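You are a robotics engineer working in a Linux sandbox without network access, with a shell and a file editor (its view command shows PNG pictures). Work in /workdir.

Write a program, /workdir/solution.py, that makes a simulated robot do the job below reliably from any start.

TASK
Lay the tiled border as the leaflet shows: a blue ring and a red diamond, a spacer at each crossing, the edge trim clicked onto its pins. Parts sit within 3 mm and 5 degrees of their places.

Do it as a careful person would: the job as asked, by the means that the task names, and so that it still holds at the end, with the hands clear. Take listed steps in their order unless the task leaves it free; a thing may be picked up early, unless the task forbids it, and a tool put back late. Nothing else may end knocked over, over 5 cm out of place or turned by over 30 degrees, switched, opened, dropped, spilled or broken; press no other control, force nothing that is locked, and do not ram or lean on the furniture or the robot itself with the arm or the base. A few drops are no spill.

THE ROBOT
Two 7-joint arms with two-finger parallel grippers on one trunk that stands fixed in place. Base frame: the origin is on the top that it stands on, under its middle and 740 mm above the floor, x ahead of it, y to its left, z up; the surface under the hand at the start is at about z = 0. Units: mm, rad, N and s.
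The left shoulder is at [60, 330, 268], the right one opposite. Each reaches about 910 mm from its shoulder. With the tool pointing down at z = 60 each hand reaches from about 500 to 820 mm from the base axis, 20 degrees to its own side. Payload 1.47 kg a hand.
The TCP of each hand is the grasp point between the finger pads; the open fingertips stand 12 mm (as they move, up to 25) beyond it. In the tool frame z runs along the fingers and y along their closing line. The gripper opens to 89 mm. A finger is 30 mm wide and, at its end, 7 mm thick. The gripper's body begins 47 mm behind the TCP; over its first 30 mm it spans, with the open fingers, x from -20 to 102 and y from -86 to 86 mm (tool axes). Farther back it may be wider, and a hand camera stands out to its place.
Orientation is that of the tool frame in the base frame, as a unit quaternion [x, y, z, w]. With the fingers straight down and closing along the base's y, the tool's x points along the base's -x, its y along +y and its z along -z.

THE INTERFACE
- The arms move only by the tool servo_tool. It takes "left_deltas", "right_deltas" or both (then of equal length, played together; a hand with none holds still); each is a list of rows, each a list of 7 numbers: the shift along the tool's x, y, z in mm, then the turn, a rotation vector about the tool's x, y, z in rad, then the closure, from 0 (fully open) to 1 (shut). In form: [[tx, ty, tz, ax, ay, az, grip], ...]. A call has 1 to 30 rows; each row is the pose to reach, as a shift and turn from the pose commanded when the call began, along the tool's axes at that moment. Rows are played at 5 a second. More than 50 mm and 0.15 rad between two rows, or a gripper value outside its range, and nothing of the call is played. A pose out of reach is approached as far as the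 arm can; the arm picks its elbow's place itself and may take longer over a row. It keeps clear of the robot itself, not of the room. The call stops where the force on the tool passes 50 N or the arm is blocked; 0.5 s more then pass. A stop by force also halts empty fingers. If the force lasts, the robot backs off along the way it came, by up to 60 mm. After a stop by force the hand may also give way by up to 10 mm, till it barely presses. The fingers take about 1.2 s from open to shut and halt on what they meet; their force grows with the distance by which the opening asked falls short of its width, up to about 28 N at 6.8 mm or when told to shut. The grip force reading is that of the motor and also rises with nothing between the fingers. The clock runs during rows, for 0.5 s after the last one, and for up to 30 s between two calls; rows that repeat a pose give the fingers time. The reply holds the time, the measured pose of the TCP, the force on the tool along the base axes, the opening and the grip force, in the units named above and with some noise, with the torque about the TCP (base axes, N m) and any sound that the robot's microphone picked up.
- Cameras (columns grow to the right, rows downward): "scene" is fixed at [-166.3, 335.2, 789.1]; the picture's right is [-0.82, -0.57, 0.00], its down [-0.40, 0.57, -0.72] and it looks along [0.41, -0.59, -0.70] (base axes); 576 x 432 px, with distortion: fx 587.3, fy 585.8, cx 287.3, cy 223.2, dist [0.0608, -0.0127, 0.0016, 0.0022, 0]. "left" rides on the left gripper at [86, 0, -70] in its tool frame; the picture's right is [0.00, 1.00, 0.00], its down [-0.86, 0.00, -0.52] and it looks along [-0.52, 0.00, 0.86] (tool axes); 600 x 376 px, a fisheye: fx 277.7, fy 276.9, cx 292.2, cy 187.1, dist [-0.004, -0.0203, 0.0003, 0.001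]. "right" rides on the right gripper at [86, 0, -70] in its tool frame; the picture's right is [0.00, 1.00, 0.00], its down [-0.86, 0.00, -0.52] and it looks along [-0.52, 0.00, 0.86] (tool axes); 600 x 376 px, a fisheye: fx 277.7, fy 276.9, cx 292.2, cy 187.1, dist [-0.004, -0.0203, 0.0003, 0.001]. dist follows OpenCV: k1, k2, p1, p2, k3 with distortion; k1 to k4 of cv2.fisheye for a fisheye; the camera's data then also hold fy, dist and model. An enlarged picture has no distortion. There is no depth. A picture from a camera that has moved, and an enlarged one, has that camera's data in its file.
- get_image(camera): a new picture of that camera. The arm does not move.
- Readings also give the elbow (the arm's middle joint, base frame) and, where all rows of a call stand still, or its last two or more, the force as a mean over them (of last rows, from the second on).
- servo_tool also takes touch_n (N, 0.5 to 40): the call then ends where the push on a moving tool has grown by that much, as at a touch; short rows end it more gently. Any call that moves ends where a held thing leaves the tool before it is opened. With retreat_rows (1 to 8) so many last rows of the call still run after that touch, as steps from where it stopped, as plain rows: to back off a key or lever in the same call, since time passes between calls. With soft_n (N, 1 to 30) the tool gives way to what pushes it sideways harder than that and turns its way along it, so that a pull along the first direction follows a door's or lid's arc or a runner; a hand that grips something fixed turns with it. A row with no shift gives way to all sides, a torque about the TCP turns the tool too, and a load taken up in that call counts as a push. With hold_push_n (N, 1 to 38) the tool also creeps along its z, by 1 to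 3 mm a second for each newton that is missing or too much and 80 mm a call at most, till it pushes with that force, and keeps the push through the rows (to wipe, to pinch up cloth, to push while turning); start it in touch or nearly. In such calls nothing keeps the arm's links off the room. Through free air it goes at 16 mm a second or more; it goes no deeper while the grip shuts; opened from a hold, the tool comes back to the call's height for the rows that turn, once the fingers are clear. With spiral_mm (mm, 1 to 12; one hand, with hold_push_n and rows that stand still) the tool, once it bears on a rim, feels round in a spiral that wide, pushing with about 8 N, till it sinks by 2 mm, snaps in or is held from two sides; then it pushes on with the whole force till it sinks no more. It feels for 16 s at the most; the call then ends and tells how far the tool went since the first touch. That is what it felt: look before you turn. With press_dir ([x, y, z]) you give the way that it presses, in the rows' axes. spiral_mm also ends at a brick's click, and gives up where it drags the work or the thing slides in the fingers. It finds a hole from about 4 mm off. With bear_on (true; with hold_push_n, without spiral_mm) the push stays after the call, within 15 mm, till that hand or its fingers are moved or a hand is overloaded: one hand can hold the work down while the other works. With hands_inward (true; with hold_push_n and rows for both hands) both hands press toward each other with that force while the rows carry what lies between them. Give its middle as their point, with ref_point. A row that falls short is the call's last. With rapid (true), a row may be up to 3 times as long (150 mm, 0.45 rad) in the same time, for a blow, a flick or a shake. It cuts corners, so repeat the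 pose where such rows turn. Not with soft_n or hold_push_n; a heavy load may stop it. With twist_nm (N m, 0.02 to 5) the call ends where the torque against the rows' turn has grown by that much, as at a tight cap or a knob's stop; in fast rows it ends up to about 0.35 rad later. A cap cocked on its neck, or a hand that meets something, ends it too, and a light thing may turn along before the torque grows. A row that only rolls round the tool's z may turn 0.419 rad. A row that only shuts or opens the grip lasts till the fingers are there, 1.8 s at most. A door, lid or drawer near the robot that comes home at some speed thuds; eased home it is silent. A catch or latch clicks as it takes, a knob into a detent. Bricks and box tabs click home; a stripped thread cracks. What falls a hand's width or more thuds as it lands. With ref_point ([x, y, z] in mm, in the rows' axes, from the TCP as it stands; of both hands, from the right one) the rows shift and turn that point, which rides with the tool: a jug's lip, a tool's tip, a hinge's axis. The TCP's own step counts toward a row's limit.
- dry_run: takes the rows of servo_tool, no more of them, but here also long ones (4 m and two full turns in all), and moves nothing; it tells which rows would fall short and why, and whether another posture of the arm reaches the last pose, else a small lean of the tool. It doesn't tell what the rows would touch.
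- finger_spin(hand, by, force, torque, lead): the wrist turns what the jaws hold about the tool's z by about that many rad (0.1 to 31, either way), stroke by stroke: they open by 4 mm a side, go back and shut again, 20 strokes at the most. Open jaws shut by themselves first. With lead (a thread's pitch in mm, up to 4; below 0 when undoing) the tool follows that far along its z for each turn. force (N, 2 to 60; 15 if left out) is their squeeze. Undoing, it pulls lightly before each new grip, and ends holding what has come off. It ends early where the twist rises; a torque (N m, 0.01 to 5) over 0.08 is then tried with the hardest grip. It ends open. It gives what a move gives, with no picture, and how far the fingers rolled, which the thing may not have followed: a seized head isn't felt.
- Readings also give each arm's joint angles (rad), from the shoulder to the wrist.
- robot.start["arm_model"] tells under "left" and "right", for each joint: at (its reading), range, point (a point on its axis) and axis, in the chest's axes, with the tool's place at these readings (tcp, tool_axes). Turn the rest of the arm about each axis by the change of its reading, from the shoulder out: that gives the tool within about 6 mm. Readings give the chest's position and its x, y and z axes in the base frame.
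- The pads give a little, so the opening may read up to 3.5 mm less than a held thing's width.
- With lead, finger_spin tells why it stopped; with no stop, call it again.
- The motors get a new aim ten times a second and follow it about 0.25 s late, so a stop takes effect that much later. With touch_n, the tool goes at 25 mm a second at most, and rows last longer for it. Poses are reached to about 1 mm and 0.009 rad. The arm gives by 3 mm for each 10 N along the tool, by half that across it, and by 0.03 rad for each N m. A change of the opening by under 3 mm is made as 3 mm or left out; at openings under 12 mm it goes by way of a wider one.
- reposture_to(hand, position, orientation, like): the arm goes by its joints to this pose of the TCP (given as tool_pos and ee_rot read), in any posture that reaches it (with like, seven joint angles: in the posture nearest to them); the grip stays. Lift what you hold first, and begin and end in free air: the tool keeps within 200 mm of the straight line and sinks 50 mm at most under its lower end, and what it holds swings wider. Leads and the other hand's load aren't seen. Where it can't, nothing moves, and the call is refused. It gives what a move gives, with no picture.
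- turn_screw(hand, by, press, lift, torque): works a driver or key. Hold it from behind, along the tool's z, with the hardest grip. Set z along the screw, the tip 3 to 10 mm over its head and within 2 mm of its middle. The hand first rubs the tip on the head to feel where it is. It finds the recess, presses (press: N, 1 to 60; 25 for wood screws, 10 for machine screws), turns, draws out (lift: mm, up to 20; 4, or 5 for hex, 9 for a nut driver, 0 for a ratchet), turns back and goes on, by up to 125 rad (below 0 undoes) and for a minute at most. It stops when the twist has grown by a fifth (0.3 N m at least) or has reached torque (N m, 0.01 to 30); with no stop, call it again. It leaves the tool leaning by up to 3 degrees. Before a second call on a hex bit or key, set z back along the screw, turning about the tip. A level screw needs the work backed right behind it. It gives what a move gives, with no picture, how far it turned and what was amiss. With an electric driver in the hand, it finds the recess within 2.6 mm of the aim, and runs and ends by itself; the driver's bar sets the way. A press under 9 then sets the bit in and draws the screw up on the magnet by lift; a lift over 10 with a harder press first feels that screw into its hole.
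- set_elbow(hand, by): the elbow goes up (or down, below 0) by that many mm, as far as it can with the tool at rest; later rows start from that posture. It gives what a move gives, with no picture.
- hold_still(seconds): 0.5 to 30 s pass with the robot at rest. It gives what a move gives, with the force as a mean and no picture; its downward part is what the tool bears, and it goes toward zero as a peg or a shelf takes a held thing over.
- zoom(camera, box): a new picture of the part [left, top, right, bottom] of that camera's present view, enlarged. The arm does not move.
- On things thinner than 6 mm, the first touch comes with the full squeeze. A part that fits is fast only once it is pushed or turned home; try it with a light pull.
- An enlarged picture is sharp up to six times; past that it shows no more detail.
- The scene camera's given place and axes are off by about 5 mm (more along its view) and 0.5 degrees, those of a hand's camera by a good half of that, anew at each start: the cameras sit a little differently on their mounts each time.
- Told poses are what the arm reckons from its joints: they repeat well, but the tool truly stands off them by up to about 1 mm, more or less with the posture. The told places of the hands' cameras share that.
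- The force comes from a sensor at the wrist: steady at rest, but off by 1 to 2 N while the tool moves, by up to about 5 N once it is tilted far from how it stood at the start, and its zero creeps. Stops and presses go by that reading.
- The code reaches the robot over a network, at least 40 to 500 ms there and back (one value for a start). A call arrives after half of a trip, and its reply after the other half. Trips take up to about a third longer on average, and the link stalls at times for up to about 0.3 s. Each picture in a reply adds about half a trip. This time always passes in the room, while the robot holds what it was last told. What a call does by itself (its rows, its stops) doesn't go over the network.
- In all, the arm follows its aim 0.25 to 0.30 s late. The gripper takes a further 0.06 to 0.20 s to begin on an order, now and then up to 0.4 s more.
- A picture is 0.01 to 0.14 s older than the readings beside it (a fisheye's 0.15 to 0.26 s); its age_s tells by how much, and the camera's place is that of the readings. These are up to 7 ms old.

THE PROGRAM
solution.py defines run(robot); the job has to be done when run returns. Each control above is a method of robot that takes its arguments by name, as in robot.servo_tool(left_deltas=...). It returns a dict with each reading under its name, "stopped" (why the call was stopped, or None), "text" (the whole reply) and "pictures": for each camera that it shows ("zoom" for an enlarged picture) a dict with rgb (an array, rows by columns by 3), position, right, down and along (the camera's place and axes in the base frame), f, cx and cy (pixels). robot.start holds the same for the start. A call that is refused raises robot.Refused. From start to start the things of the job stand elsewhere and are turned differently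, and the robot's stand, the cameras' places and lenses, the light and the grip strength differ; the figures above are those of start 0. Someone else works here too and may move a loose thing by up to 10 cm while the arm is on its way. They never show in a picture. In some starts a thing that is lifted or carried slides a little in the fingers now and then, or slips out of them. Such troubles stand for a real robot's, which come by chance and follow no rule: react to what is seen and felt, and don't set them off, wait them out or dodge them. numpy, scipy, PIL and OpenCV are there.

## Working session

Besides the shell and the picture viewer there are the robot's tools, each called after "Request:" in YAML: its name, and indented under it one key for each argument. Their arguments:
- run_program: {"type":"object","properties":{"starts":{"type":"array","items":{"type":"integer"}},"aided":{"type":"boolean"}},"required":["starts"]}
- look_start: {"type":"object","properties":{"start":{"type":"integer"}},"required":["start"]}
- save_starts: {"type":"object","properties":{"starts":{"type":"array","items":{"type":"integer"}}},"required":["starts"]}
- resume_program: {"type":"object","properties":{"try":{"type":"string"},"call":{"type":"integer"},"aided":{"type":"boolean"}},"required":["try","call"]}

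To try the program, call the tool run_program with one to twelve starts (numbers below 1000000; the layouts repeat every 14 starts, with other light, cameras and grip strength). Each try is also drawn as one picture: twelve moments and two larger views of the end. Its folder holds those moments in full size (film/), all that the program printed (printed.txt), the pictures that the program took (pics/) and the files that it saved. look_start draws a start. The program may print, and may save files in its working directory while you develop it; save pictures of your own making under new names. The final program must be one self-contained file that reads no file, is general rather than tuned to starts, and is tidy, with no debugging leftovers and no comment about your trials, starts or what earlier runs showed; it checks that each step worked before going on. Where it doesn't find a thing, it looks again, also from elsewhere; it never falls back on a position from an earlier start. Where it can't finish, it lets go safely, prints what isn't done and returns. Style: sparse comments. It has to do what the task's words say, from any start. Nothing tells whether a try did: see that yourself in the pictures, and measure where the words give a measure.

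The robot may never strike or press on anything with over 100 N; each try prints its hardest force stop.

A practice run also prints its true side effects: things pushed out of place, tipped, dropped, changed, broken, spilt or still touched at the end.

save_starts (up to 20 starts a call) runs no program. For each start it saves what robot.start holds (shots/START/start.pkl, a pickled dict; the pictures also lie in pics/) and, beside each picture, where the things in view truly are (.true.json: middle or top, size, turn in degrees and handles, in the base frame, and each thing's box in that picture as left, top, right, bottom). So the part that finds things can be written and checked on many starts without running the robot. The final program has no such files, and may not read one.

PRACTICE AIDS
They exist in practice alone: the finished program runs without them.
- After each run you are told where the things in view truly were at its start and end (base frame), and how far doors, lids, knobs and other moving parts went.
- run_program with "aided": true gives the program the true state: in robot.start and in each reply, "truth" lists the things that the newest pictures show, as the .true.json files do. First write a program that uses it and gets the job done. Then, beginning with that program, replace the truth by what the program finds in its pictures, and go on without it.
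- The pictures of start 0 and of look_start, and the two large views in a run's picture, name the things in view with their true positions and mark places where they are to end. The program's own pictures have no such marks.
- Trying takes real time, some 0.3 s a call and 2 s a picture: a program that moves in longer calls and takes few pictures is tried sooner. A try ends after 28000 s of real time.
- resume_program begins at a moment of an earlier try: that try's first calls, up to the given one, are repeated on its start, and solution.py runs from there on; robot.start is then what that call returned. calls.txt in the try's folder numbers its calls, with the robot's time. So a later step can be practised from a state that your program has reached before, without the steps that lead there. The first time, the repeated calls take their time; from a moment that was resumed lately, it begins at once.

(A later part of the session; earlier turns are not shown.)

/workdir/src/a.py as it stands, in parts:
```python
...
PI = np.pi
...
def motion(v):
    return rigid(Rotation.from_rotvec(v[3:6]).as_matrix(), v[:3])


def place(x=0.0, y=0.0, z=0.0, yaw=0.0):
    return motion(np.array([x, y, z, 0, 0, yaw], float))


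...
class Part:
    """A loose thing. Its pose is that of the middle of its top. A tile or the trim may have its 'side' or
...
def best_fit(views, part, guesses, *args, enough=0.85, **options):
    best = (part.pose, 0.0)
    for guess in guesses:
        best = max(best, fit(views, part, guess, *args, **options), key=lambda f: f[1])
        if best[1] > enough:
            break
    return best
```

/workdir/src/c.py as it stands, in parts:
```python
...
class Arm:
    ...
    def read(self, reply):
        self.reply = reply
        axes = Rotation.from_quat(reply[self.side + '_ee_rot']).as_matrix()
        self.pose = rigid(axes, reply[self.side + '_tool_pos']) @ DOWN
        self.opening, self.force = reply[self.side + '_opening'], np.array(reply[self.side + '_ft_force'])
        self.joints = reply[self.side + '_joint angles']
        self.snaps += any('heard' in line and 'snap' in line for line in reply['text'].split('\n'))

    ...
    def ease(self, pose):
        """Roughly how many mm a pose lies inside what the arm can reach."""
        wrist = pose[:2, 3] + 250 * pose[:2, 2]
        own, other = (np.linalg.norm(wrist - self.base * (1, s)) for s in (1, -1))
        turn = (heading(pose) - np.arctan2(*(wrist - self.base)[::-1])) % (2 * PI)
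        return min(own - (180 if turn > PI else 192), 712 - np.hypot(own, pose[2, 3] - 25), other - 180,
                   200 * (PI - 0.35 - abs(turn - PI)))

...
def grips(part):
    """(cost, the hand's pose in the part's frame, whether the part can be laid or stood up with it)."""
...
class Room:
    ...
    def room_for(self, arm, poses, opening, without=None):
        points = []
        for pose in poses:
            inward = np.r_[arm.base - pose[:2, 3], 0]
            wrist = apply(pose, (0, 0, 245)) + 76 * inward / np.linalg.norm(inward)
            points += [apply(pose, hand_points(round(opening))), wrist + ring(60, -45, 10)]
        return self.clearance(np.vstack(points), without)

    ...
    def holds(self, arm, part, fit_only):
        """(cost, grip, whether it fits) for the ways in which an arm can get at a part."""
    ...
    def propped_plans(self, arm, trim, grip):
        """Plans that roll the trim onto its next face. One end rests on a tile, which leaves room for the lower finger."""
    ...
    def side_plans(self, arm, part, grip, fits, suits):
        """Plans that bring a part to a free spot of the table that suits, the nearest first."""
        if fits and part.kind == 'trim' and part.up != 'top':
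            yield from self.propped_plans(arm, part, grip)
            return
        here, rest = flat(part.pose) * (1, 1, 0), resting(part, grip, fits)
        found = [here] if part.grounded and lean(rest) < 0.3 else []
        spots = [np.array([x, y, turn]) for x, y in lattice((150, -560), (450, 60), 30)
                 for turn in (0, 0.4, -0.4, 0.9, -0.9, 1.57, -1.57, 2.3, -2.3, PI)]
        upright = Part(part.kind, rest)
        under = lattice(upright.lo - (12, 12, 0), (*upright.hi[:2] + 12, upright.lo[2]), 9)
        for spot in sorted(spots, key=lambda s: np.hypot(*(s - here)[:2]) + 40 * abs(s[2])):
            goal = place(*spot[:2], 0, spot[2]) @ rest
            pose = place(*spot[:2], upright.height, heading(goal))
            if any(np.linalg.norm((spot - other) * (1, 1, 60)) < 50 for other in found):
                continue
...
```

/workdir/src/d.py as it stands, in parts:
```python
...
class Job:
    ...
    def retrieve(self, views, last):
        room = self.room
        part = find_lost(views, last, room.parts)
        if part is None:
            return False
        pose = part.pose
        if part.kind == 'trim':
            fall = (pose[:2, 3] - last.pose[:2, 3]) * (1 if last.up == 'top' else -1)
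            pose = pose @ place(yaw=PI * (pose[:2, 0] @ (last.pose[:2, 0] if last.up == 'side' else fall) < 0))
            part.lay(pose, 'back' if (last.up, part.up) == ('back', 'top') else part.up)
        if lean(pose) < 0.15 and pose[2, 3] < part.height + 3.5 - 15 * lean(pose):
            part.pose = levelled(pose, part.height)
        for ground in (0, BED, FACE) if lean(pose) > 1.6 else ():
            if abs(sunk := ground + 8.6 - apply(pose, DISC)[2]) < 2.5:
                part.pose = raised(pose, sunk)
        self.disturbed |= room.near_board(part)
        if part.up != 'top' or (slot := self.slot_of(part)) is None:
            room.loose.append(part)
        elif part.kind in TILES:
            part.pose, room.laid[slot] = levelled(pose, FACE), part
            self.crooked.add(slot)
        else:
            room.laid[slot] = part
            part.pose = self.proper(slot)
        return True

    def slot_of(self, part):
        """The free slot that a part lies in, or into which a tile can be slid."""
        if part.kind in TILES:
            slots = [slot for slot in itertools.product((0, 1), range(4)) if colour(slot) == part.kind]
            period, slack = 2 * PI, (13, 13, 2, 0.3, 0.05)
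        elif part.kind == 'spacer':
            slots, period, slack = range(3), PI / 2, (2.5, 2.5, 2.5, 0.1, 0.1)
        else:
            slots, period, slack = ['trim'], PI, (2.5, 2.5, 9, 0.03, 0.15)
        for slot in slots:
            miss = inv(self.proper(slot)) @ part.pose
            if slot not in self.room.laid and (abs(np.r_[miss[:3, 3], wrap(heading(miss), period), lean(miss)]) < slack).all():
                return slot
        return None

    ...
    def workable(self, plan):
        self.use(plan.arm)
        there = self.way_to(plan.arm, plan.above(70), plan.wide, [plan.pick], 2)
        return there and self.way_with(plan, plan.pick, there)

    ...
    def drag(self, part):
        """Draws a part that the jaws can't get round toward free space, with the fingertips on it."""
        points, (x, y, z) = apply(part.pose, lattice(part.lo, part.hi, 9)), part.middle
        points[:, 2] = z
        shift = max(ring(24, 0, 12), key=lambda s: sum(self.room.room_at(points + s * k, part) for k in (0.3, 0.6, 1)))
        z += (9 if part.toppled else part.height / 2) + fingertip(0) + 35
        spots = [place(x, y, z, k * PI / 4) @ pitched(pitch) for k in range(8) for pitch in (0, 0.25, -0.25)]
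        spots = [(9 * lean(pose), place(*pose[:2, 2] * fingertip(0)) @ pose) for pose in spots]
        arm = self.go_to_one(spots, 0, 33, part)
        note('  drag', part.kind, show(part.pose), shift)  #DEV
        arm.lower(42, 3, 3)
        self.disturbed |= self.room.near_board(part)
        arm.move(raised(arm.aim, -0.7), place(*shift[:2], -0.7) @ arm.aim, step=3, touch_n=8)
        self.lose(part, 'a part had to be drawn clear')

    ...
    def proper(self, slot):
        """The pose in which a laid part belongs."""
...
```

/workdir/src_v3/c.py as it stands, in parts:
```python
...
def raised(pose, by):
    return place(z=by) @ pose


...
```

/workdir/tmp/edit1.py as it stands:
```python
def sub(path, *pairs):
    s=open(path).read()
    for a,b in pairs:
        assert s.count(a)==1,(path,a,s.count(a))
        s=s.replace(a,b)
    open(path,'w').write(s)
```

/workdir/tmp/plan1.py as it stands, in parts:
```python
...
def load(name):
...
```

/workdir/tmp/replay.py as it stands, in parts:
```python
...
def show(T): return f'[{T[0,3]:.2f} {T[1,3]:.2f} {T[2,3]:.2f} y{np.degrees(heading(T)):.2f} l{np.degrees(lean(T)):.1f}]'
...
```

```bash
cd /workdir && cat src/b.py; cat src/w.py src/x.py src/y.py src/z.py; cat src/x_std.py.txt; cat tmp/edit1.py; cat tmp/ev.sh
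```

```text
# ---------------------------------------------------------------- finding things

CELL = 2.0
GRID = np.stack(np.meshgrid(np.arange(0, 720, CELL), np.arange(-800, 340, CELL), indexing='ij'), -1)
FAR = 430.0


def level(z):
    return np.dstack([GRID, np.full(GRID.shape[:2], float(z))])


def chart(view, z, far=FAR):
    """A view's colours on the plane at height z, and where on it the view sees."""
    points = level(z)
    seen = np.linalg.norm(GRID - view.eye[:2], axis=-1) < far
    seen[seen] = view.sees(points[seen])
    return view.colours(points), seen


def footprint(box, margin):
    pose, lo, hi = box
    outline = cv2.convexHull(apply(pose, corners(lo - margin, hi + margin))[:, :2].astype(np.float32))[:, 0]
    mask = np.zeros(GRID.shape[:2], np.uint8)
    cv2.fillConvexPoly(mask, np.round((outline - GRID[0, 0])[:, ::-1] / CELL).astype(np.int32), 1)
    return mask > 0


def match(evidence, pattern, size, yaws, least, gap):
    """Places (score, x, y, yaw), best first, where evidence (-1 to 1) agrees with pattern(x, y).
    Complex evidence tells of edges, with twice their direction as its angle."""
    rows, cols = np.nonzero(evidence.real > 0)
    if not len(rows):
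        return []
    n = int(size / CELL)
    window = np.s_[max(rows.min() - n, 0):rows.max() + n, max(cols.min() - n, 0):cols.max() + n]
    u, v = np.mgrid[-n:n + 1, -n:n + 1] * CELL
    scores = []
    for yaw in yaws:
        kernel = pattern(u * np.cos(yaw) + v * np.sin(yaw), v * np.cos(yaw) - u * np.sin(yaw))
        kernel = sum(side * s / side.sum() / 2 for s in (1, -1) for side in [np.maximum(kernel * s, 0)])
        field = np.real(evidence[window] * np.exp(-2j * yaw * np.iscomplexobj(evidence))).astype(np.float32)
        scores.append(cv2.filter2D(field, -1, kernel.astype(np.float32), borderType=cv2.BORDER_CONSTANT))
    best, turn, found = np.max(scores, 0), np.argmax(scores, 0), []
    while best.max() > least and len(found) < 12:
        at = np.unravel_index(best.argmax(), best.shape)
        found.append((best[at], *GRID[window][at], yaws[turn[at]]))
        best[np.linalg.norm(GRID[window] - GRID[window][at], axis=-1) < gap] = -1
    return found


def bareness(views, z, far=FAR):
    """How surely some view sees the table through each point at height z, and which any sees."""
    bare, known = np.zeros(GRID.shape[:2], np.float32), np.zeros(GRID.shape[:2], bool)
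    for view in views:
        colours, seen = chart(view, z, far)
        bare = np.maximum(bare, cv2.blur(colours['table'] * seen, (2, 2)))
        known |= seen
    return bare, known


def learn_tint(camera, views):
    points = level(0)[50:225:4, 120:475:4].reshape(-1, 3)
    tints = np.vstack([view.sample(view.tints, view.project(points))[view.sees(points)] for view in views])
    tint = np.median(tints[tints.sum(1) > np.median(tints.sum(1))], 0)
    for _ in range(5):
        tint = np.median(tints[np.argsort(np.linalg.norm(tints - tint, axis=1))[:len(tints) // 3]], 0)
    camera.table = tint


def find_board(views):
    def pattern(x, y):
        out = np.maximum(abs(x + 5) - 80, abs(y) - 130)
        return ((out < 0) & (out > -40)) * 1.0 - ((out > 0) & (out < 12))

    bare, known = bareness(views, BED)
    for _, x, y, yaw in match((1 - 2 * bare) * known, pattern, 175, np.radians(np.arange(-24, 25, 2)), 0.55, 100):
        return place(x, y, 0, yaw)
    return None


def calibrate(camera, views, board):
    """Fits the camera's seat and the board's pose to views of the board from several sides."""
    def poses(x):
        seat = motion(x[6:12])
        return [view.pose @ inv(view.told @ seat) @ board @ motion(x[:6] + x[12 + 6 * k:18 + 6 * k])
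                for k, view in enumerate(views)]

    things = [(view, board_edges(apply(inv(board), view.eye)), ()) for view in views]
    spread = [5, 5, 0, 0, 0, 0.03] + [3] * 3 + [0.006] * 3 + ([0.4] * 3 + [0.001] * 3) * len(views)
    rims = [(view, rows[rows[:, 2] == BED], boxes) for view, rows, boxes in things]
    x, _ = refine(rims, poses, spread, (9, 6, 4, 3, 2))
    x, found = refine(things, poses, spread, (2, 1.5, 1, 1), x)
    if min(share for share, _ in found) < 0.45:
        return None
    camera.mount, camera.margin = x[6:12], 1.2
    return board @ motion(x[:6])


def paint(colour):
    def pattern(x, y):
        u, v = 25 - x, 25 - y
        band = abs(np.hypot(u, v) - 31.5) < 12.5 if colour == 'blue' else abs(u + v - 36) < 14
        return (np.maximum(abs(x), abs(y)) < 25) * (2.0 * band - 1)
    return pattern


def find_tiles(views, allowed):
    """Tiles on the table; of several sightings the nearest counts."""
    sightings = []
    for view in views:
        colours, seen = chart(view, 16, 380)
        for colour in TILES:
            evidence = (2 * colours[colour] - 1) * (seen & allowed)
            for _, x, y, yaw in match(evidence, paint(colour), 36, np.arange(36) * PI / 18, 0.6, 35):
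                tile = Part(colour, place(x, y, 16, yaw))
                tile.pose, share = fit([view], tile, tile.pose, (3, 3, 0, 0, 0, 0.1), (4, 3, 2))
                if share > 0.7:
                    sightings.append((apart(tile.pose, view.pose), tile))
    tiles = []
    for _, tile in sorted(sightings, key=lambda s: s[0]):
        if all(apart(tile.pose, other.pose) > 35 for other in tiles):
            tiles.append(tile)
    return tiles


def find_spacers(views, allowed, z=10):
    votes, voters = np.zeros(GRID.shape[:2]), np.full(GRID.shape[:2], 0.2)
    for view in views:
        colours, seen = chart(view, z)
        votes, voters = votes + colours['spacer'] * seen, voters + seen
    blobs = ((votes / voters > 0.6) & allowed).astype(np.uint8)
    _, _, stats, middles = cv2.connectedComponentsWithStats(blobs)
    return [Part('spacer', place(*(GRID[0, 0] + middle[::-1] * CELL), z + 15.5))
            for middle, area in zip(middles[1:], stats[1:, 4] * CELL ** 2) if 100 < area < 1500]


def find_trim(views, allowed):
    def pattern(x, y):
        out = np.maximum(abs(x) - 7, abs(y) - 113)
        return (out < -1) * 1.0 - ((out > 1) & (out < 12))

    bare, known = bareness(views, 16)
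    evidence = (1 - 2 * bare) * (known & allowed)
    for _, x, y, yaw in match(evidence, pattern, 126, np.radians(np.arange(-90, 90, 2)), 0.55, 60):
        trim = Part('trim', place(x, y, 16, yaw))
        near = sorted(views, key=lambda view: apart(view.pose, trim.pose))[:4]
        trim.pose, _ = fit(near, trim, trim.pose, (2, 4, 0, 0, 0, 0.02), (4, 3, 2), on_table=True)
        return [trim]
    return []


def tile_guesses(views, colour, allowed):
    guesses = []
    for view, z in itertools.product(views, (16, 28, 42)):
        colours, seen = chart(view, z)
        evidence = (2 * colours[colour] - 1) * (seen & allowed)
        guesses += [(score, place(x, y, z, yaw))
                    for score, x, y, yaw in match(evidence, paint(colour), 36, np.arange(36) * PI / 18, 0.4, 25)]
    return [pose for _, pose in sorted(guesses, key=lambda g: -g[0])]


def spacer_guesses(views, allowed):
    """Standing, lying and leaning poses at each green blob."""
    blobs = [raised(spacer.pose, -15.5) for z in (0, BED, FACE) for spacer in find_spacers(views, allowed, z + 10)]
    stances = [(0, 0, k * PI / 8) for k in range(4)] + [(k * PI / 6, 1.85, PI / 4) for k in range(12)]
    stances += [(k * PI / 4, tilt, roll) for tilt in (0.7, 1.3, 2.6) for roll in (0, PI / 4) for k in range(8)]
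    return [blob @ place(yaw=yaw) @ pitched(tilt) @ place(z=14.5, yaw=roll) for yaw, tilt, roll in stances for blob in blobs]


def trim_guesses(views, allowed):
    """Poses from pairs of dark spots that lie as far apart as the trim's holes."""
    guesses = []
    for view, z in itertools.product(views, range(16, 64, 3)):
        points = level(z)[allowed]
        points = points[view.sees(points)][:30000]
        if not len(points):
            continue
        light = view.sample(view.layers[LIGHT], view.project(points[:, None] + np.vstack([(0, 0, 0), ring(5, 0, 8)])))
        dark, holes = np.log((light[:, 1:].min(1) + 10) / (light[:, 0] + 10)), []
        while dark.max() > 0.2 and len(holes) < 8:
            holes.append((dark.max(), points[dark.argmax()]))
            dark[np.linalg.norm(points - holes[-1][1], axis=1) < 8] = 0
        guesses += [(min(s, t), place(*(a + b) / 2, np.arctan2(a[0] - b[0], b[1] - a[1])))
                    for (s, a), (t, b) in itertools.combinations(holes, 2) if abs(np.linalg.norm(a - b) - 170) < 2.5]
    return [pose for _, pose in sorted(guesses, key=lambda g: -g[0])]


def outline_guesses(views, part, allowed):
    """Poses at which a view shows edges all round the part's upper face."""
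    def pattern(x, y):
        u, v = abs(x) - part.hi[0], abs(y) - part.hi[1]
        return np.maximum(1 - abs(u) / 2.5, 0) * (v < -1) - np.maximum(1 - abs(v) / slack, 0) * (u < -1)

    guesses, trim = [], part.kind == 'trim'
    slack, yaws = (4, np.arange(-90, 90, 1.5)) if trim else (2.5, np.arange(0, 90 + 90 * (part.up == 'side'), 5))
    for view, z in itertools.product(views, part.height + np.array([0, 6, BED, FACE - 4])):
        light = np.log(view.sample(cv2.blur(view.layers[LIGHT], (2, 2)), view.project(level(z))) + 10)
        slope = cv2.Sobel(light, -1, 0, 1) + 1j * cv2.Sobel(light, -1, 1, 0)
        seen = allowed.copy()
        seen[allowed] = view.sees(level(z)[allowed])
        evidence = seen * slope ** 2 / (abs(slope) ** 2 + 0.1)
        guesses += [(score, place(x, y, z, yaw))
                    for score, x, y, yaw in match(evidence, pattern, part.hi[1] + 12, np.radians(yaws), 0.3, 8)[:5]]
    return [pose for _, pose in sorted(guesses, key=lambda g: -g[0])]


def guesses_for(views, lost, others):
    """Ways in which a lost part may lie, the likelier first: (which face is up, poses)."""
    kind = lost.kind
    allowed = np.linalg.norm(GRID - lost.pose[:2, 3], axis=-1) < (260 if kind == 'trim' else 160)
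    if kind == 'spacer':
        for other in others:
            allowed &= ~footprint(other.box(), 2) | (other.kind != kind)
        yield 'top', spacer_guesses(views, allowed)
    elif kind == 'trim':
        yield 'top', trim_guesses(views, allowed)[:16] + [trim.pose for trim in find_trim(views, allowed)]
    else:
        yield 'top', tile_guesses(views, kind, allowed)
    if lost.up == 'side' or lost.up == 'back' and kind in TILES:
        yield lost.up, [lost.pose]
    for up in {'spacer': (), 'trim': ('side',)}.get(kind, ('back', 'side')):
        yield up, outline_guesses(views, Part(kind, lost.pose, up), allowed)


def find_lost(views, lost, others):
    """The part as it now lies near its last pose, in whatever way; None where it isn't seen."""
    kin = [other for other in others if other.kind == lost.kind or other.kind in TILES and lost.kind in TILES]

    def new(pose):
        return all(np.linalg.norm(pose[:3, 3] - other.pose[:3, 3]) > 13 for other in kin)

    def plain(part):
        colours = views[0].colours(apply(part.pose, lattice(part.lo * (0.8, 0.8, 0), part.hi * 0.8, 5))[None])
        return (colours['blue'] + colours['red'] + colours['table']).mean() < 0.25

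    best, most = None, 0.6
    spread = (4, 4, 4, 0.1, 0.03, 0.05) if lost.kind == 'trim' else (4, 4, 4, 0.2, 0.2, 0.2)
    for up, guesses in guesses_for(views, lost, others):
        for guess in list(filter(new, guesses))[:200 if lost.kind == 'spacer' else 40]:
            part = Part(lost.kind, guess, up)
            part.pose, share = fit(views, part, guess, spread, (7, 5, 3, 2, 1, 0.8), on_table=guess[2, 3] < 17)
            if up != 'top' or lost.kind == 'trim':
                share -= 0.08 + 0.015 * min(6, *abs(part.lowest(part.pose) - np.array([0, BED, FACE])))
            seen = all(view.sees(apply(part.pose, lattice(part.lo, part.hi, 12))).mean() > 0.4 for view in views)
            if share > most and seen and new(part.pose) and (up == 'top' or plain(part)):
                best, most = part, share
            if most > 0.88:
                break
        note('  lost', lost.kind, up, len(guesses), best and show(best.pose), round(most, 2))  #DEV
        if most > 0.75:
            break
    for view in views: keep(view, [(best.edges(view, True), best.pose, ())] if best else [])  #DEV
    return best


def square(n):
    return np.ones((n, n), np.uint8)


def without_specks(mask, cells, area):
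    mask = cv2.morphologyEx(mask.astype(np.uint8), cv2.MORPH_OPEN, square(cells))
    _, labels, stats, _ = cv2.connectedComponentsWithStats(mask, connectivity=4)
    return (mask > 0) & (stats[labels, 4] * CELL ** 2 > area)


def table_map(views):
    """Where the table is bare, and where it is at all."""
    bare = cv2.morphologyEx((bareness(views, 0, 650)[0] > 0.5).astype(np.uint8), cv2.MORPH_CLOSE, square(2))
    bare = without_specks(bare, 3, 4000)
    table = np.zeros(bare.shape, np.uint8)
    cv2.fillConvexPoly(table, cv2.convexHull(np.argwhere(bare)[:, ::-1].astype(np.int32)), 1)
    table = np.maximum.accumulate(cv2.erode(table, square(5)), 0) > 0
    return bare, table


def standing(covered, behind):
    """Heights of what isn't part of the job: wide things behind x are taken as leaflet tents."""
    wide = cv2.morphologyEx((covered & (GRID[..., 0] > behind)).astype(np.uint8), cv2.MORPH_OPEN, square(33))
    wide = cv2.dilate(wide, square(5)) & covered
    depth = np.cumsum(wide, 0) * CELL
    return np.where(wide > 0, np.clip(10 + 2.9 * depth, 10, 280), 60.0 * covered)


# ---- fault injection (development only)
import random
_DROP = {'blue': 0.035, 'red': 0.035, 'spacer': 0.06, 'trim': 0.12}
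_LEFT = {'blue': 3, 'red': 3, 'spacer': 5, 'trim': 4}
_JOB = [None]
_init, _play = Job.__init__, Arm.play
def _job_init(self, robot):
    _init(self, robot); _JOB[0] = self
def _faulty(self, path, **options):
    job = _JOB[0]; plan = job and job.carrying
    if plan and plan.arm is self and not options and self.opening > plan.width - 4 and _LEFT[plan.part.kind]:
        kind = plan.part.kind
        for k, pose in enumerate(path):
            low = apply(pose @ inv(plan.grip), corners(plan.part.lo, plan.part.hi))[:, 2].min()
            if low > 27 and random.random() < _DROP[kind]:
                _LEFT[kind] -= 1
                path = (path + [path[-1]] * 3)[:k + 3]
                rows = self.rows(path)
                self.ask(plan.width + 8)
                for row in rows[self.side + '_deltas'][k:]: row[6] = self.closure
                self.read(self.robot.servo_tool(**rows)); self.aim = self.pose
                note('INJECT', kind, show(pose @ inv(plan.grip)))
                self.ask(0); _play(self, [self.aim] * 3)
                return False
    return _play(self, path, **options)
Job.__init__, Arm.play = _job_init, _faulty


def experiment(job):
    step, n = job.next_step, [0]
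    def next_step():
        n[0] += 1
        if n[0] == 2:
            job.room.loose[0].pose = job.room.loose[0].pose @ place(yaw=PI)
        return step() if n[0] < 30 else None
    job.next_step = next_step
    job.let_go()
    job.work()
    job.finish()
    print(job.undone())


# ---- restoring a state for experiments
def restore(robot):
    import zlib, base64
    st = min(pickle.loads(zlib.decompress(base64.b64decode(_STATE))), key=lambda s: abs(s['start']['time_s'] - robot.start['time_s']))
    note('resumed at', st['start']['time_s'], robot.start['time_s'])
    robot.start = st['start']
    job = Job(robot)
    job.room = Room(st['board'], st['heights'], st['bare'])
    job.room.loose = [Part(*p) for p in st['loose']]
    job.room.laid = {k: Part(*p) for k, p in st['laid'].items()}
    job.lost = st['lost'] and Part(*st['lost'])
    job.__dict__.update(st['flags'])
    for arm in job.arms:
        a = st['arms'][arm.side]
        arm.camera.__dict__.update(a['cam'])
        arm.closure, arm.shift, arm.parked, arm.aim = a['closure'], a['shift'], a['parked'], a['aim']
    if st['carrying']:
        side, part, grip, goal, slot = st['carrying']
        job.carrying = Plan([a for a in job.arms if a.side == side][0], Part(*part), grip, goal, slot)
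    return job
def _run(robot):
    experiment(restore(robot))


# ---- development harness
import pickle, time, traceback, os
np.set_printoptions(precision=2, suppress=True, linewidth=200)
_LOG, _REC, _KEEP = [None], [], []
def note(*a):
    t = _REC[-1][2].get('time_s', 0) if _REC and isinstance(_REC[-1][2], dict) else 0
    print(f'{len(_REC):3d}', *a, file=_LOG[0], flush=True)
def show(T): return f'[{T[0,3]:.2f} {T[1,3]:.2f} {T[2,3]:.2f} y{np.degrees(heading(T)):.2f} l{np.degrees(lean(T)):.1f}]'
def brief(r):
    return ' | '.join(l for l in r['text'].split('\n') if not l.startswith(('left_', 'right_', 'chest', 'time')) and 'joints allow' not in l)[:260]
def keep(view, items): pass
class _Recorder:
    def __init__(s, robot): s.robot, s.start, s.Refused = robot, robot.start, robot.Refused; s.t = {}
    def __getattr__(s, name):
        def call(**kw):
            t0 = time.time()
            try: r = getattr(s.robot, name)(**kw)
            except s.Refused as e:
                _REC.append((name, kw, str(e))); note('REFUSED', name, e); raise
            a = s.t.setdefault(name, [0, 0]); a[0] += 1; a[1] += time.time() - t0
            q = dict(r); q['pictures'] = {k: dict(p, rgb=cv2.imencode('.png', p['rgb'])[1]) for k, p in r.get('pictures', {}).items()}
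            _REC.append((name, kw, q))
            if 'heard' in r.get('text', ''): note('  HEARD', brief(r))
            return r
        return call
_run = run
def run(robot):
    _LOG[0] = open('log.txt', 'w'); r = _Recorder(robot); t0 = time.time()
    try: _run(r)
    except Exception: traceback.print_exc(); traceback.print_exc(file=_LOG[0])
    note('END sim', [x[2].get('time_s') for x in _REC if isinstance(x[2], dict) and 'time_s' in x[2]][-1:], 'real', round(time.time() - t0), 'cpu', round(time.process_time()), {k: (v[0], round(v[1])) for k, v in r.t.items()})
    pickle.dump((robot.start, _REC), open('rec.pkl', 'wb'))


def experiment(job):
    laid, step = len(job.room.laid), job.next_step
    job.next_step = lambda: step() if len(job.room.laid) <= laid + 1 or 'trim' in job.room.laid else None
    job.let_go()
    job.work()
    job.finish()
    print(job.undone())
def sub(path, *pairs):
    s=open(path).read()
    for a,b in pairs:
        assert s.count(a)==1,(path,a,s.count(a))
        s=s.replace(a,b)
    open(path,'w').write(s)
#!/bin/bash
# ev.sh RUN [from call] [to call]
awk -v a=${2:-0} -v b=${3:-99999} '$1>=a && $1<=b' /workdir/runs/$1*/log.txt | grep -E "TROUBLE|END|Error|REFUSED|lost|stock|INJECT|plan .*None|held thing|spot .* 0\.[0-5]" | grep -v "stopped on its way" | sed -E 's/(\.[0-9])[0-9]/\1/g; s/stopped in row.*//; s/ +/ /g' | cut -c1-170
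```

```bash
cd /workdir && ls runs | tail -5 && grep -n -A14 "unseat" runs/032*/log.txt | cut -c1-200 | head -50; cat tmp/plan1.py tmp/p1.py; cat tmp/state.py
```

```text
028_start43
029_start43
030_start43
031_start43
032_start43
62:111   unseat [242.70 -109.50 56.50 y-89.84 l0.0] 14.1
63-112 TROUBLE the trim has to be laid anew 
64-120   elbow right [ -86.  -302.9] [-31.9, -255.9, 542.0]
65-123   lost trim top 16 [245.24 -230.90 31.79 y0.84 l2.6] 0.78
66-123 TROUBLE a part is out of reach 
67-124 dry left 4 left hand would fall short: row 1, 2, 3, 4 (row 1: the arm would meet the other arm; short by 67.0 mm and 0.105 rad; another posture of the arm reaches the last pose)
68-125 dry left 5 left hand would fall short: row 1, 2, 3, 4, 5 (row 1: the arm would meet the other arm; short by 15.0 mm and 0.0 rad; another posture of the arm reaches the last pose)
69-126 dry left 5 left hand would fall short: row 1, 2, 3, 4, 5 (row 1: the arm would meet the other arm; short by 42.0 mm and 0.0 rad; another posture of the arm reaches the last pose)
70-127 dry left 6 left hand would fall short: row 1, 2, 3, 4, 5, 6 (row 1: the arm would meet the other arm; short by 42.0 mm and 0.0 rad; another posture of the arm reaches the last pose)
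71-128 dry left 6 left hand would fall short: row 1, 2, 3, 4, 5, 6 (row 1: the arm would meet the other arm; short by 66.0 mm and 0.105 rad; another posture of the arm reaches the last pose)
72-129 dry left 7 left hand would fall short: row 1, 2, 3, 4, 5, 6, 7 (row 1: the arm would meet the other arm; short by 15.0 mm and 0.0 rad; another posture of the arm reaches the last pose)
73-130 dry left 7 left hand would fall short: row 1, 2, 3, 4, 5, 6, 7 (row 1: the arm would meet the other arm; short by 42.0 mm and 0.0 rad; another posture of the arm reaches the last pose)
74-131 dry left 8 left hand would fall short: row 1, 2, 3, 4, 5, 6, 7, 8 (row 1: the arm would meet the other arm; short by 42.0 mm and 0.0 rad; another posture of the arm reaches the last pose)
75-151 stock 
76-159   lost trim top 15 [246.00 -230.54 33.15 y1.03 l2.5] 0.8
exec(open('/workdir/tmp/dev.py').read())
def note(*a): print(*a)
def keep(*a): pass
def load(name):
    st=pickle.load(open(f'/workdir/tmp/states/{name}.pkl','rb'))
    class Rb:
        start=st['start']
        class Refused(Exception): pass
        def servo_tool(s,**k): return s.start
        def dry_run(s,**k): return {'text':'every row is in reach'}
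    job=Job(Rb())
    job.room = Room(st['board'], st['heights'], st['bare'])
    job.room.loose = [Part(*p) for p in st['loose']]
    job.room.laid = {k: Part(*p) for k, p in st['laid'].items()}
    job.use=lambda a:None
    return job
exec(open('/workdir/tmp/plan1.py').read())
import time
job=load('020_start43_775'); room=job.room
for pose in (place(227,-232,26,0),place(227,-232,26,PI), place(180,-235,14,PI), place(180,-235,14,0)):
  part=Part('trim',pose,'side'); room.loose=[part]; t=time.time()
  p=job.choose([('trim','trim',None,0)]); print(p.arm.side,show(p.pick),show(p.goal),show(p.goal@p.grip),apply(p.goal@p.grip,(0,0,250)),time.time()-t)
  print([(show(q.goal),round(q.arm.ease(q.goal@q.grip))) for q in room.propped_plans(p.arm,part,p.grip)])
# usage: state.py RUN K [RUN K ...]: dumps the job's states after K calls, for resume experiments (build.sh exp)
import sys
args=sys.argv[1:]; sys.argv=sys.argv[:1]
exec(open('/workdir/tmp/replay.py').read())
import zlib,base64
os.makedirs('/workdir/tmp/states',exist_ok=True)
STATES={}
for name,K in zip(args[::2],args[1::2]):
    f=f'/workdir/tmp/states/{name}_{K}.pkl'
    if not os.path.exists(f):
        job=replay(name,int(K),10**9)
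        room=job.room
        heights=np.zeros(GRID.shape[:2],np.float32)
        for z,d in zip(STOREYS,room.distance): heights[d==0]=z+1
        P=lambda p:p and (p.kind,p.pose,getattr(p,'up','top'))
        c=job.carrying
        st=dict(board=room.board,heights=heights,bare=room.bare,loose=[P(p) for p in room.loose],laid={k:P(p) for k,p in room.laid.items()},
          arms={a.side:dict(cam=dict(a.camera.__dict__),closure=a.closure,shift=a.shift,parked=a.parked,aim=a.aim) for a in job.arms},
          carrying=c and (c.arm.side,P(c.part),c.grip,c.goal,c.slot),lost=P(job.lost),
          flags={k:getattr(job,k) for k in ('crooked','disturbed','clicked','searches')})
        st['start']={k:v for k,v in RB.start.items() if k!='pictures'}
        st['start']['pictures']={s:{k:v for k,v in p.items() if k!='rgb'} for s,p in RB.start['pictures'].items()}
        for n,kw,r in RB.rec[:RB.k]:
            if isinstance(r,dict) and 'left_tool_pos' in r: st['start'].update({k:v for k,v in r.items() if k!='pictures'})
        pickle.dump(st,open(f,'wb'))
    st=pickle.load(open(f,'rb')); STATES[f]=st
    print(name,K,'t',st['start']['time_s'],'laid',len(st['laid']),'loose',[p[0] for p in st['loose']],'carrying',st['carrying'] and st['carrying'][1][0],'lost',st['lost'] and st['lost'][0])
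open('/workdir/src/state.py','w').write('_STATE = %r\n'%base64.b64encode(zlib.compress(pickle.dumps(list(STATES.values())))))
```

```bash
cd /workdir && cat > tmp/p1.py <<'E'
exec(open('/workdir/tmp/plan1.py').read())
import time
job=load('020_start43_775'); room=job.room
print(show(room.board))
for s in (1,-1):
  pose=place(245.24,-230.9,31.79,np.radians(.84))@motion(np.array([0,0,0,s*np.radians(2.6),0,0]))
  part=Part('trim',pose,'back'); room.loose=[part]; t=time.time()
  for arm in job.arms:
    print(arm.side,[(round(c,1),show(part.pose@g),f) for c,g,f in room.holds(arm,part,False)])
    print([(round(room.room_for(arm,[part.pose@g],26,part),1),round(arm.ease(part.pose@g))) for c,g,f in grips(part) if f])
E
python3 tmp/p1.py
```

```text
[306.52 -230.43 0.00 yaw 0.18 lean 0.00]
right [(np.float64(8.8), '[244.26 -163.87 54.49 yaw 90.84 lean 2.60]', True), (np.float64(8.8), '[244.26 -163.87 54.49 yaw -89.16 lean 2.60]', True)]
[(np.float64(0.0), 13), (np.float64(0.0), 24), (np.float64(0.0), 4), (np.float64(0.0), 38), (np.float64(0.0), -2), (np.float64(1.0), 49), (np.float64(0.0), -5), (np.float64(0.0), 25), (np.float64(0.0), 16), (np.float64(0.0), 36), (np.float64(0.0), 10), (np.float64(0.0), 50), (np.float64(0.0), 7), (np.float64(1.0), 61)]
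left [(np.float64(8.8), '[244.26 -163.87 54.49 yaw 90.84 lean 2.60]', True)]
[(np.float64(0.0), 25), (np.float64(0.0), 36), (np.float64(0.0), 16), (np.float64(0.0), 50), (np.float64(0.0), 10), (np.float64(1.0), 61), (np.float64(0.0), 7), (np.float64(0.0), -10), (np.float64(0.0), -13), (np.float64(0.0), -8), (np.float64(0.0), -15), (np.float64(0.0), -5), (np.float64(0.0), -16), (np.float64(1.0), -3)]
right [(np.float64(10.6), '[246.22 -297.93 54.49 yaw -89.16 lean 2.60]', True)]
[(np.float64(0.0), 24), (np.float64(0.0), 38), (np.float64(0.0), 13), (np.float64(0.0), 53), (np.float64(0.0), 4), (np.float64(0.0), 65), (np.float64(1.0), -1), (np.float64(0.0), 36), (np.float64(0.0), 25), (np.float64(0.0), 50), (np.float64(0.0), 16), (np.float64(0.0), 65), (np.float64(1.0), 11), (np.float64(0.0), 77)]
left [(np.float64(10.6), '[246.22 -297.93 54.49 yaw 90.84 lean 2.60]', True)]
[(np.float64(0.0), 36), (np.float64(0.0), 50), (np.float64(0.0), 25), (np.float64(0.0), 65), (np.float64(0.0), 16), (np.float64(0.0), 77), (np.float64(1.0), 11), (np.float64(0.0), -8), (np.float64(0.0), -10), (np.float64(0.0), -5), (np.float64(0.0), -13), (np.float64(0.0), -2), (np.float64(1.0), -14), (np.float64(0.0), 0)]
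```

```bash
cd /workdir && cat > tmp/p1.py <<'E'
exec(open('/workdir/tmp/plan1.py').read())
import time
job=load('020_start43_775'); room=job.room
for s in (1,-1):
 for fl in (0,PI):
  pose=place(245.24,-230.9,31.79,np.radians(.84))@motion(np.array([0,0,0,s*np.radians(2.6),0,0]))@place(yaw=fl)
  part=Part('trim',pose,'back'); room.loose=[part]; t=time.time()
  for arm in job.arms:
    for c,g,f in room.holds(arm,part,False):
        print(s,fl,arm.side,show(part.pose@g),len(room.propped_plans(arm,part,g)),[bool(job.workable(p)) for p in room.propped_plans(arm,part,g)[:3]])
E
python3 tmp/p1.py
```

```text
1 0 right [244.26 -163.87 54.49 yaw 90.84 lean 2.60] 0 []
1 0 right [244.26 -163.87 54.49 yaw -89.16 lean 2.60] 0 []
1 0 left [244.26 -163.87 54.49 yaw 90.84 lean 2.60] 0 []
1 3.141592653589793 right [244.26 -163.87 54.49 yaw -89.16 lean 2.60] 0 []
1 3.141592653589793 right [244.26 -163.87 54.49 yaw 90.84 lean 2.60] 0 []
1 3.141592653589793 left [244.26 -163.87 54.49 yaw 90.84 lean 2.60] 0 []
-1 0 right [246.22 -297.93 54.49 yaw -89.16 lean 2.60] 0 []
-1 0 left [246.22 -297.93 54.49 yaw 90.84 lean 2.60] 0 []
-1 3.141592653589793 right [246.22 -297.93 54.49 yaw -89.16 lean 2.60] 0 []
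-1 3.141592653589793 left [246.22 -297.93 54.49 yaw 90.84 lean 2.60] 0 []
```

```bash
cd /workdir && sed -n '/def press_trim/,/# ----/p' src_v3/d.py; grep -h -E "press |eased|touch " runs/0[23]*/log.txt | cut -c1-150 | tail -30
```

```text
    def press_trim(self):
        seat, trim = self.proper('trim'), self.room.laid['trim']
        spots = [(abs(y) / 20, seat @ place(0, y, fingertip(0) + 46, yaw))
                 for y in (0, 20, -20, 40, -40, 60, -60) for yaw in (PI / 2, -PI / 2)]
        arm = self.go_to_one(spots, 0, 54)
        view, snaps = self.study(arm, trim, (50, 125)), arm.snaps
        guesses = [raised(seat, z) @ motion(np.array([0, 0, 0, tilt, 0, 0])) for z, tilt in ((1.5, 0), (4, .04), (4, -.04), (8, 0))]
        pose, share = best_fit([view], trim, guesses, (0.7, 0.7, 1, 0.01, 0.005, 0.005), (2, 1, 0.6))
        note('  trim', show(inv(seat) @ pose), f'{share:.2f}')  #DEV
        keep(view, [(trim.edges(view), pose, ())])  #DEV
        if share < 0.5:
            self.lose(trim, 'the trim does not lie on its pins')
        above = inv(arm.shift) @ raised(arm.aim, -32)
        for radius in (1.3, 1.8, 2.4, None):
            arm.go_exactly(above)
            top = 14 - arm.lower(18, 3, 2)
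            note('  touch', round(top, 1))  #DEV
            if not -3 < top < 11.5:
                self.lose(trim, 'the trim does not lie on its pins')
            if top < 2.6 or radius is None:
                break
            arm.wiggle(2, radius)
        for force in (18, 28, 38, None):
            if force:
                arm.play([arm.aim] * 8, hold_push_n=force, soft_n=3)
            else:
                arm.play([raised(arm.aim, -z) for z in (1.3, 2.6, 2.6, 2.6)])
            note('  press', force, show(arm.pose), arm.force, brief(arm.reply))  #DEV
            if arm.snaps > snaps:
                break
        arm.play([arm.aim] * 8, hold_push_n=2, soft_n=2)
        note('  eased', show(arm.pose), arm.force)  #DEV
        arm.move(raised(arm.aim, 30), step=10)
        arm.go(raised(above, 55))
        self.clicked = any(arm.snaps for arm in self.arms)
        if not self.clicked:
            self.failed['press'] += 1
            if self.failed['press'] % 2 == 0:
                trim.pose = pose
                self.room.loose.append(self.room.laid.pop('trim'))
            raise Trouble('the trim does not click')

    # ------------------------------------------------------------ the whole
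 83   touch -0.0
 84   press 18 [246.90 -230.20 52.30 y-89.84 l0.5] [-1.3 -2.  16.2] 
 85   press 28 [247.00 -230.30 52.20 y-89.84 l0.3] [-3.4  1.  28.3] 
 86   press 38 [246.80 -230.30 52.20 y-89.92 l0.7] [-2.4 -1.2 38. ] 
 87   press None [246.90 -230.30 52.20 y-89.92 l0.6] [-6.4 -3.4 48.4] 
 88   eased [238.50 -233.60 52.50 y-89.92 l0.5] [-1.2 -0.3  1.5]
 95   touch -0.1
 96   press 18 [247.60 -230.40 52.10 y-89.84 l0.2] [-2.7 -1.6 19.2] 
 97   press 28 [247.50 -230.50 52.00 y-89.84 l0.4] [-4.  -0.7 29.3] 
 98   press 38 [247.50 -230.50 52.00 y-89.84 l0.5] [-2.2 -0.7 37.8] 
 99   press None [247.50 -230.50 52.00 y-89.84 l0.4] [-6.4 -2.5 48.1] 
100   eased [238.70 -233.50 52.30 y-89.84 l0.6] [-1.8 -1.4  3.9]
156   touch -0.4
157   press 18 [247.80 -230.40 52.10 y-89.84 l0.3] [-1.8 -0.8 16.8] 
158   press 28 [247.70 -230.40 52.00 y-89.84 l0.6] [-3.1  1.4 28.3] 
159   press 38 [247.60 -230.40 52.00 y-89.84 l0.8] [-1.6 -3.3 37.7] 
160   press None [247.60 -230.60 52.00 y-89.92 l0.7] [-5.7 -0.7 46.2] 
161   eased [238.10 -234.60 52.60 y-89.84 l0.5] [-0.5 -0.7  1.6]
 82   touch -0.1
 83   press 18 [248.00 -230.50 52.30 y-90.00 l0.6] [-0.7  0.7 13.6] 
 84   press 28 [248.10 -230.50 52.20 y-90.00 l0.5] [-1.5 -3.4 26.3] 
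 85   press 38 [247.90 -230.50 52.20 y-90.00 l0.7] [-3.5 -1.1 38.2] 
 86   press None [248.00 -230.60 52.20 y-90.00 l0.7] [-6.1 -1.4 46. ] 
 87   eased [238.40 -234.50 52.40 y-90.00 l0.6] [-1.1  0.5  1. ]
 94   touch -0.0
 95   press 18 [247.90 -231.00 52.10 y-89.84 l0.5] [-0.8  1.7 14.4] 
 96   press 28 [247.70 -231.00 52.00 y-89.84 l0.6] [-1.  -2.4 27. ] 
 97   press 38 [247.80 -231.00 52.00 y-89.84 l0.7] [-1.7  0.7 36. ] 
 98   press None [247.80 -231.00 52.00 y-89.84 l0.6] [-4.2 -0.5 42.6] 
 99   eased [238.70 -234.50 52.60 y-89.84 l0.7] [-1.1 -0.4  1.3]
```

```bash
cd /workdir && python3 - <<'E'
exec(open('tmp/edit1.py').read())
sub('src/c.py',("""            yield from self.propped_plans(arm, part, grip)
            return
""","""            yield from self.propped_plans(arm, part, grip)
            if part.grounded:
                return
            fits = False
"""))
sub('src/d.py',("""            room.laid[slot] = part
            part.pose = self.proper(slot)
        return True""","""            room.laid[slot] = part
        return True"""),
("(2.5, 2.5, 9, 0.03, 0.15)","(1.5, 2, 9, 0.012, 0.15)"),
("""        guesses = [raised(seat, z) @ motion(np.array([0, 0, 0, tilt, 0, 0])) for z, tilt in ((1.5, 0), (4, .04), (4, -.04), (8, 0))]
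        pose, share = best_fit([view], trim, guesses, (0.7, 0.7, 1, 0.01, 0.005, 0.005), (2, 1, 0.6))
""","""        guesses = [seat @ motion(np.array([0, 0, z, tilt, 0, 0])) for z, tilt in ((1.5, 0), (4, 0.04), (4, -0.04), (8, 0))]
        pose, share = best_fit([view], trim, guesses + [trim.pose], (0.7, 0.7, 1, 0.01, 0.005, 0.005), (2, 1, 0.6))
"""),
("""        self.clicked = any(arm.snaps for arm in self.arms)
""","""        self.clicked, trim.pose = any(arm.snaps for arm in self.arms), seat
"""),
("step=3, touch_n=8)","step=3, touch_n=20)"))
E
cp src/x_std.py.txt src/x.py; python3 tmp/state.py 020_start42 535 020_start44 435 020_start45 191 && ./build.sh exp
```

```text
020_start42 535 t 734.0 laid 8 loose ['spacer', 'spacer', 'spacer'] carrying trim lost None
020_start44 435 t 564.0 laid 8 loose ['spacer', 'spacer', 'trim'] carrying spacer lost None
020_start45 191 t 264.0 laid 1 loose ['red', 'spacer', 'spacer', 'spacer', 'trim', 'red', 'blue', 'blue', 'red', 'blue'] carrying blue lost None
1973 solution.py
```

Request:
resume_program:
  try: "020_start42"
  call: 535

```text
start 42: the program ran to its end; ended at 1066 s after 206 calls; force stops 0; side effects: none; picture: runs/033_start42/film.png
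truly, at the start (base frame, mm): blue cement tile middle [381.0, -54.0, 8.0], turned -10.0 degrees; blue cement tile middle [215.0, -500.0, 8.0], turned -68.0 degrees; blue cement tile middle [271.0, 63.0, 8.0], turned 74.0 degrees; blue cement tile middle [194.0, -414.0, 8.0], turned -179.0 degrees; red cement tile middle [402.0, -422.0, 8.0], turned 85.0 degrees; red cement tile middle [289.0, -38.0, 8.0], turned 157.0 degrees; red cement tile middle [285.0, -420.0, 8.0], turned -2.0 degrees; red cement tile middle [383.0, 71.0, 8.0], turned -107.0 degrees; green cross spacer middle [143.0, -113.0, 13.0], turned -90.0 degrees; green cross spacer middle [117.0, -57.0, 13.0], turned -96.0 degrees; green cross spacer middle [215.0, -47.0, 13.0], turned -63.0 degrees; front edge trim middle [189.0, -198.0, 8.0], turned -94.0 degrees; leaflet middle [562.0, -228.0, 133.0], turned -92.0 degrees; chrome cover dome middle [275.0, 190.0, 12.0], turned -90.0 degrees
truly, at the end (base frame, mm): blue cement tile middle [332.0, -203.0, 20.0], turned 90.0 degrees; blue cement tile middle [278.0, -150.0, 20.0], turned -90.0 degrees; blue cement tile middle [332.0, -150.0, 20.0], turned 180.0 degrees; blue cement tile middle [278.0, -203.0, 20.0], turned 0.0 degrees; red cement tile middle [278.0, -257.0, 20.0], turned -90.0 degrees; red cement tile middle [332.0, -310.0, 20.0], turned 90.0 degrees; red cement tile middle [278.0, -310.0, 20.0], turned 0.0 degrees; red cement tile middle [332.0, -257.0, 20.0], turned 180.0 degrees; green cross spacer middle [305.0, -230.0, 32.0], turned -90.0 degrees; green cross spacer middle [107.0, -22.0, 13.0], turned -116.0 degrees; green cross spacer middle [305.0, -283.0, 32.0], turned -89.0 degrees; front edge trim middle [132.0, -116.0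, 7.0], turned -93.0 degrees; red handwheel middle [360.0, 230.0, 11.0], turned -90.0 degrees; chrome cover dome middle [275.0, 190.0, 12.0], turned -90.0 degrees; leaflet middle [564.0, 475.0, 133.0], turned -90.0 degrees
Setback: a part is out of reach
Setback: a part had to be drawn clear
Setback: a part is out of reach
Setback: a part is not where it was
['1 spacers', 'the trim', 'the last check']
```

Request:
resume_program:
  try: "020_start44"
  call: 435

```text
start 44: the program ran to its end; ended at 749 s after 139 calls; force stops 0; side effects: none; picture: runs/034_start44/film.png
truly, at the start (base frame, mm): blue cement tile middle [378.0, -57.0, 8.0], turned 2.0 degrees; blue cement tile middle [316.0, -514.0, 8.0], turned -85.0 degrees; blue cement tile middle [273.0, 37.0, 8.0], turned 99.0 degrees; blue cement tile middle [220.0, -417.0, 8.0], turned -151.0 degrees; red cement tile middle [405.0, -435.0, 8.0], turned 101.0 degrees; red cement tile middle [290.0, -48.0, 8.0], turned 172.0 degrees; red cement tile middle [298.0, -432.0, 8.0], turned 4.0 degrees; red cement tile middle [370.0, 91.0, 8.0], turned -105.0 degrees; green cross spacer middle [180.0, -58.0, 13.0], turned -106.0 degrees; green cross spacer middle [110.0, -80.0, 13.0], turned -85.0 degrees; green cross spacer middle [205.0, 109.0, 13.0], turned -76.0 degrees; front edge trim middle [166.0, -216.0, 8.0], turned -87.0 degrees; leaflet middle [551.0, -165.0, 133.0], turned -84.0 degrees; chrome cover dome middle [275.0, 190.0, 12.0], turned -90.0 degrees; red handwheel middle [360.0, 230.0, 11.0], turned -90.0 degrees; brass bonnet middle [190.0, 205.0, 29.0], turned -90.0 degrees
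truly, at the end (base frame, mm): blue cement tile middle [278.0, -150.0, 20.0], turned -90.0 degrees; blue cement tile middle [332.0, -150.0, 20.0], turned 180.0 degrees; blue cement tile middle [332.0, -203.0, 20.0], turned 90.0 degrees; blue cement tile middle [278.0, -203.0, 20.0], turned 0.0 degrees; red cement tile middle [278.0, -310.0, 20.0], turned 0.0 degrees; red cement tile middle [332.0, -310.0, 20.0], turned 90.0 degrees; red cement tile middle [332.0, -257.0, 20.0], turned 179.0 degrees; red cement tile middle [278.0, -257.0, 20.0], turned -90.0 degrees; green cross spacer middle [305.0, -284.0, 32.0], turned 180.0 degrees; green cross spacer middle [200.0, -121.0, 8.0], turned 32.0 degrees; green cross spacer middle [305.0, -230.0, 32.0], turned -90.0 degrees; front edge trim middle [180.0, 1.0, 8.0], turned -36.0 degrees; red handwheel middle [360.0, 230.0, 11.0], turned -90.0 degrees; chrome cover dome middle [275.0, 190.0, 12.0], turned -90.0 degrees; blue index button middle [270.0, 275.0, 7.0], turned -90.0 degrees; brass bonnet middle [190.0, 205.0, 29.0], turned -90.0 degrees
Setback: a part is out of reach
['1 spacers', 'the trim', 'the last check']
```

Request:
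resume_program:
  try: "020_start45"
  call: 191

```text
start 45: the program ran to its end; ended at 428 s after 108 calls; force stops 0; side effects: none; picture: runs/035_start45/film.png
truly, at the start (base frame, mm): blue cement tile middle [390.0, -40.0, 8.0], turned 3.0 degrees; blue cement tile middle [305.0, -509.0, 8.0], turned -86.0 degrees; blue cement tile middle [314.0, 79.0, 8.0], turned 104.0 degrees; blue cement tile middle [219.0, -467.0, 8.0], turned -179.0 degrees; red cement tile middle [379.0, -453.0, 8.0], turned 73.0 degrees; red cement tile middle [283.0, -1.0, 8.0], turned 176.0 degrees; red cement tile middle [292.0, -410.0, 8.0], turned -7.0 degrees; red cement tile middle [447.0, 53.0, 8.0], turned -59.0 degrees; green cross spacer middle [227.0, -61.0, 13.0], turned -90.0 degrees; green cross spacer middle [159.0, 33.0, 13.0], turned -106.0 degrees; green cross spacer middle [75.0, -66.0, 13.0], turned -75.0 degrees; front edge trim middle [169.0, -177.0, 8.0], turned -86.0 degrees; leaflet middle [531.0, -225.0, 133.0], turned -90.0 degrees; chrome cover dome middle [275.0, 190.0, 12.0], turned -90.0 degrees; red handwheel middle [360.0, 230.0, 11.0], turned -90.0 degrees; brass bonnet middle [190.0, 205.0, 29.0], turned -90.0 degrees
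truly, at the end (base frame, mm): blue cement tile middle [390.0, -37.0, 8.0], turned 6.0 degrees; blue cement tile middle [332.0, -150.0, 20.0], turned 180.0 degrees; blue cement tile middle [275.0, 61.0, 8.0], turned -68.0 degrees; blue cement tile middle [221.0, -465.0, 8.0], turned 177.0 degrees; red cement tile middle [332.0, -310.0, 20.0], turned 90.0 degrees; red cement tile middle [332.0, -257.0, 20.0], turned 180.0 degrees; red cement tile middle [299.0, -398.0, 8.0], turned 6.0 degrees; red cement tile middle [447.0, 53.0, 8.0], turned -59.0 degrees; green cross spacer middle [227.0, -61.0, 13.0], turned -90.0 degrees; green cross spacer middle [159.0, 33.0, 13.0], turned -106.0 degrees; green cross spacer middle [75.0, -66.0, 13.0], turned -75.0 degrees; front edge trim middle [169.0, -177.0, 8.0], turned -86.0 degrees; red handwheel middle [360.0, 230.0, 11.0], turned -90.0 degrees; chrome cover dome middle [275.0, 190.0, 12.0], turned -90.0 degrees; blue index button middle [270.0, 275.0, 7.0], turned -90.0 degrees; brass bonnet middle [190.0, 205.0, 29.0], turned -90.0 degrees
['5 tiles', '3 spacers', 'the trim', 'the last check']
```

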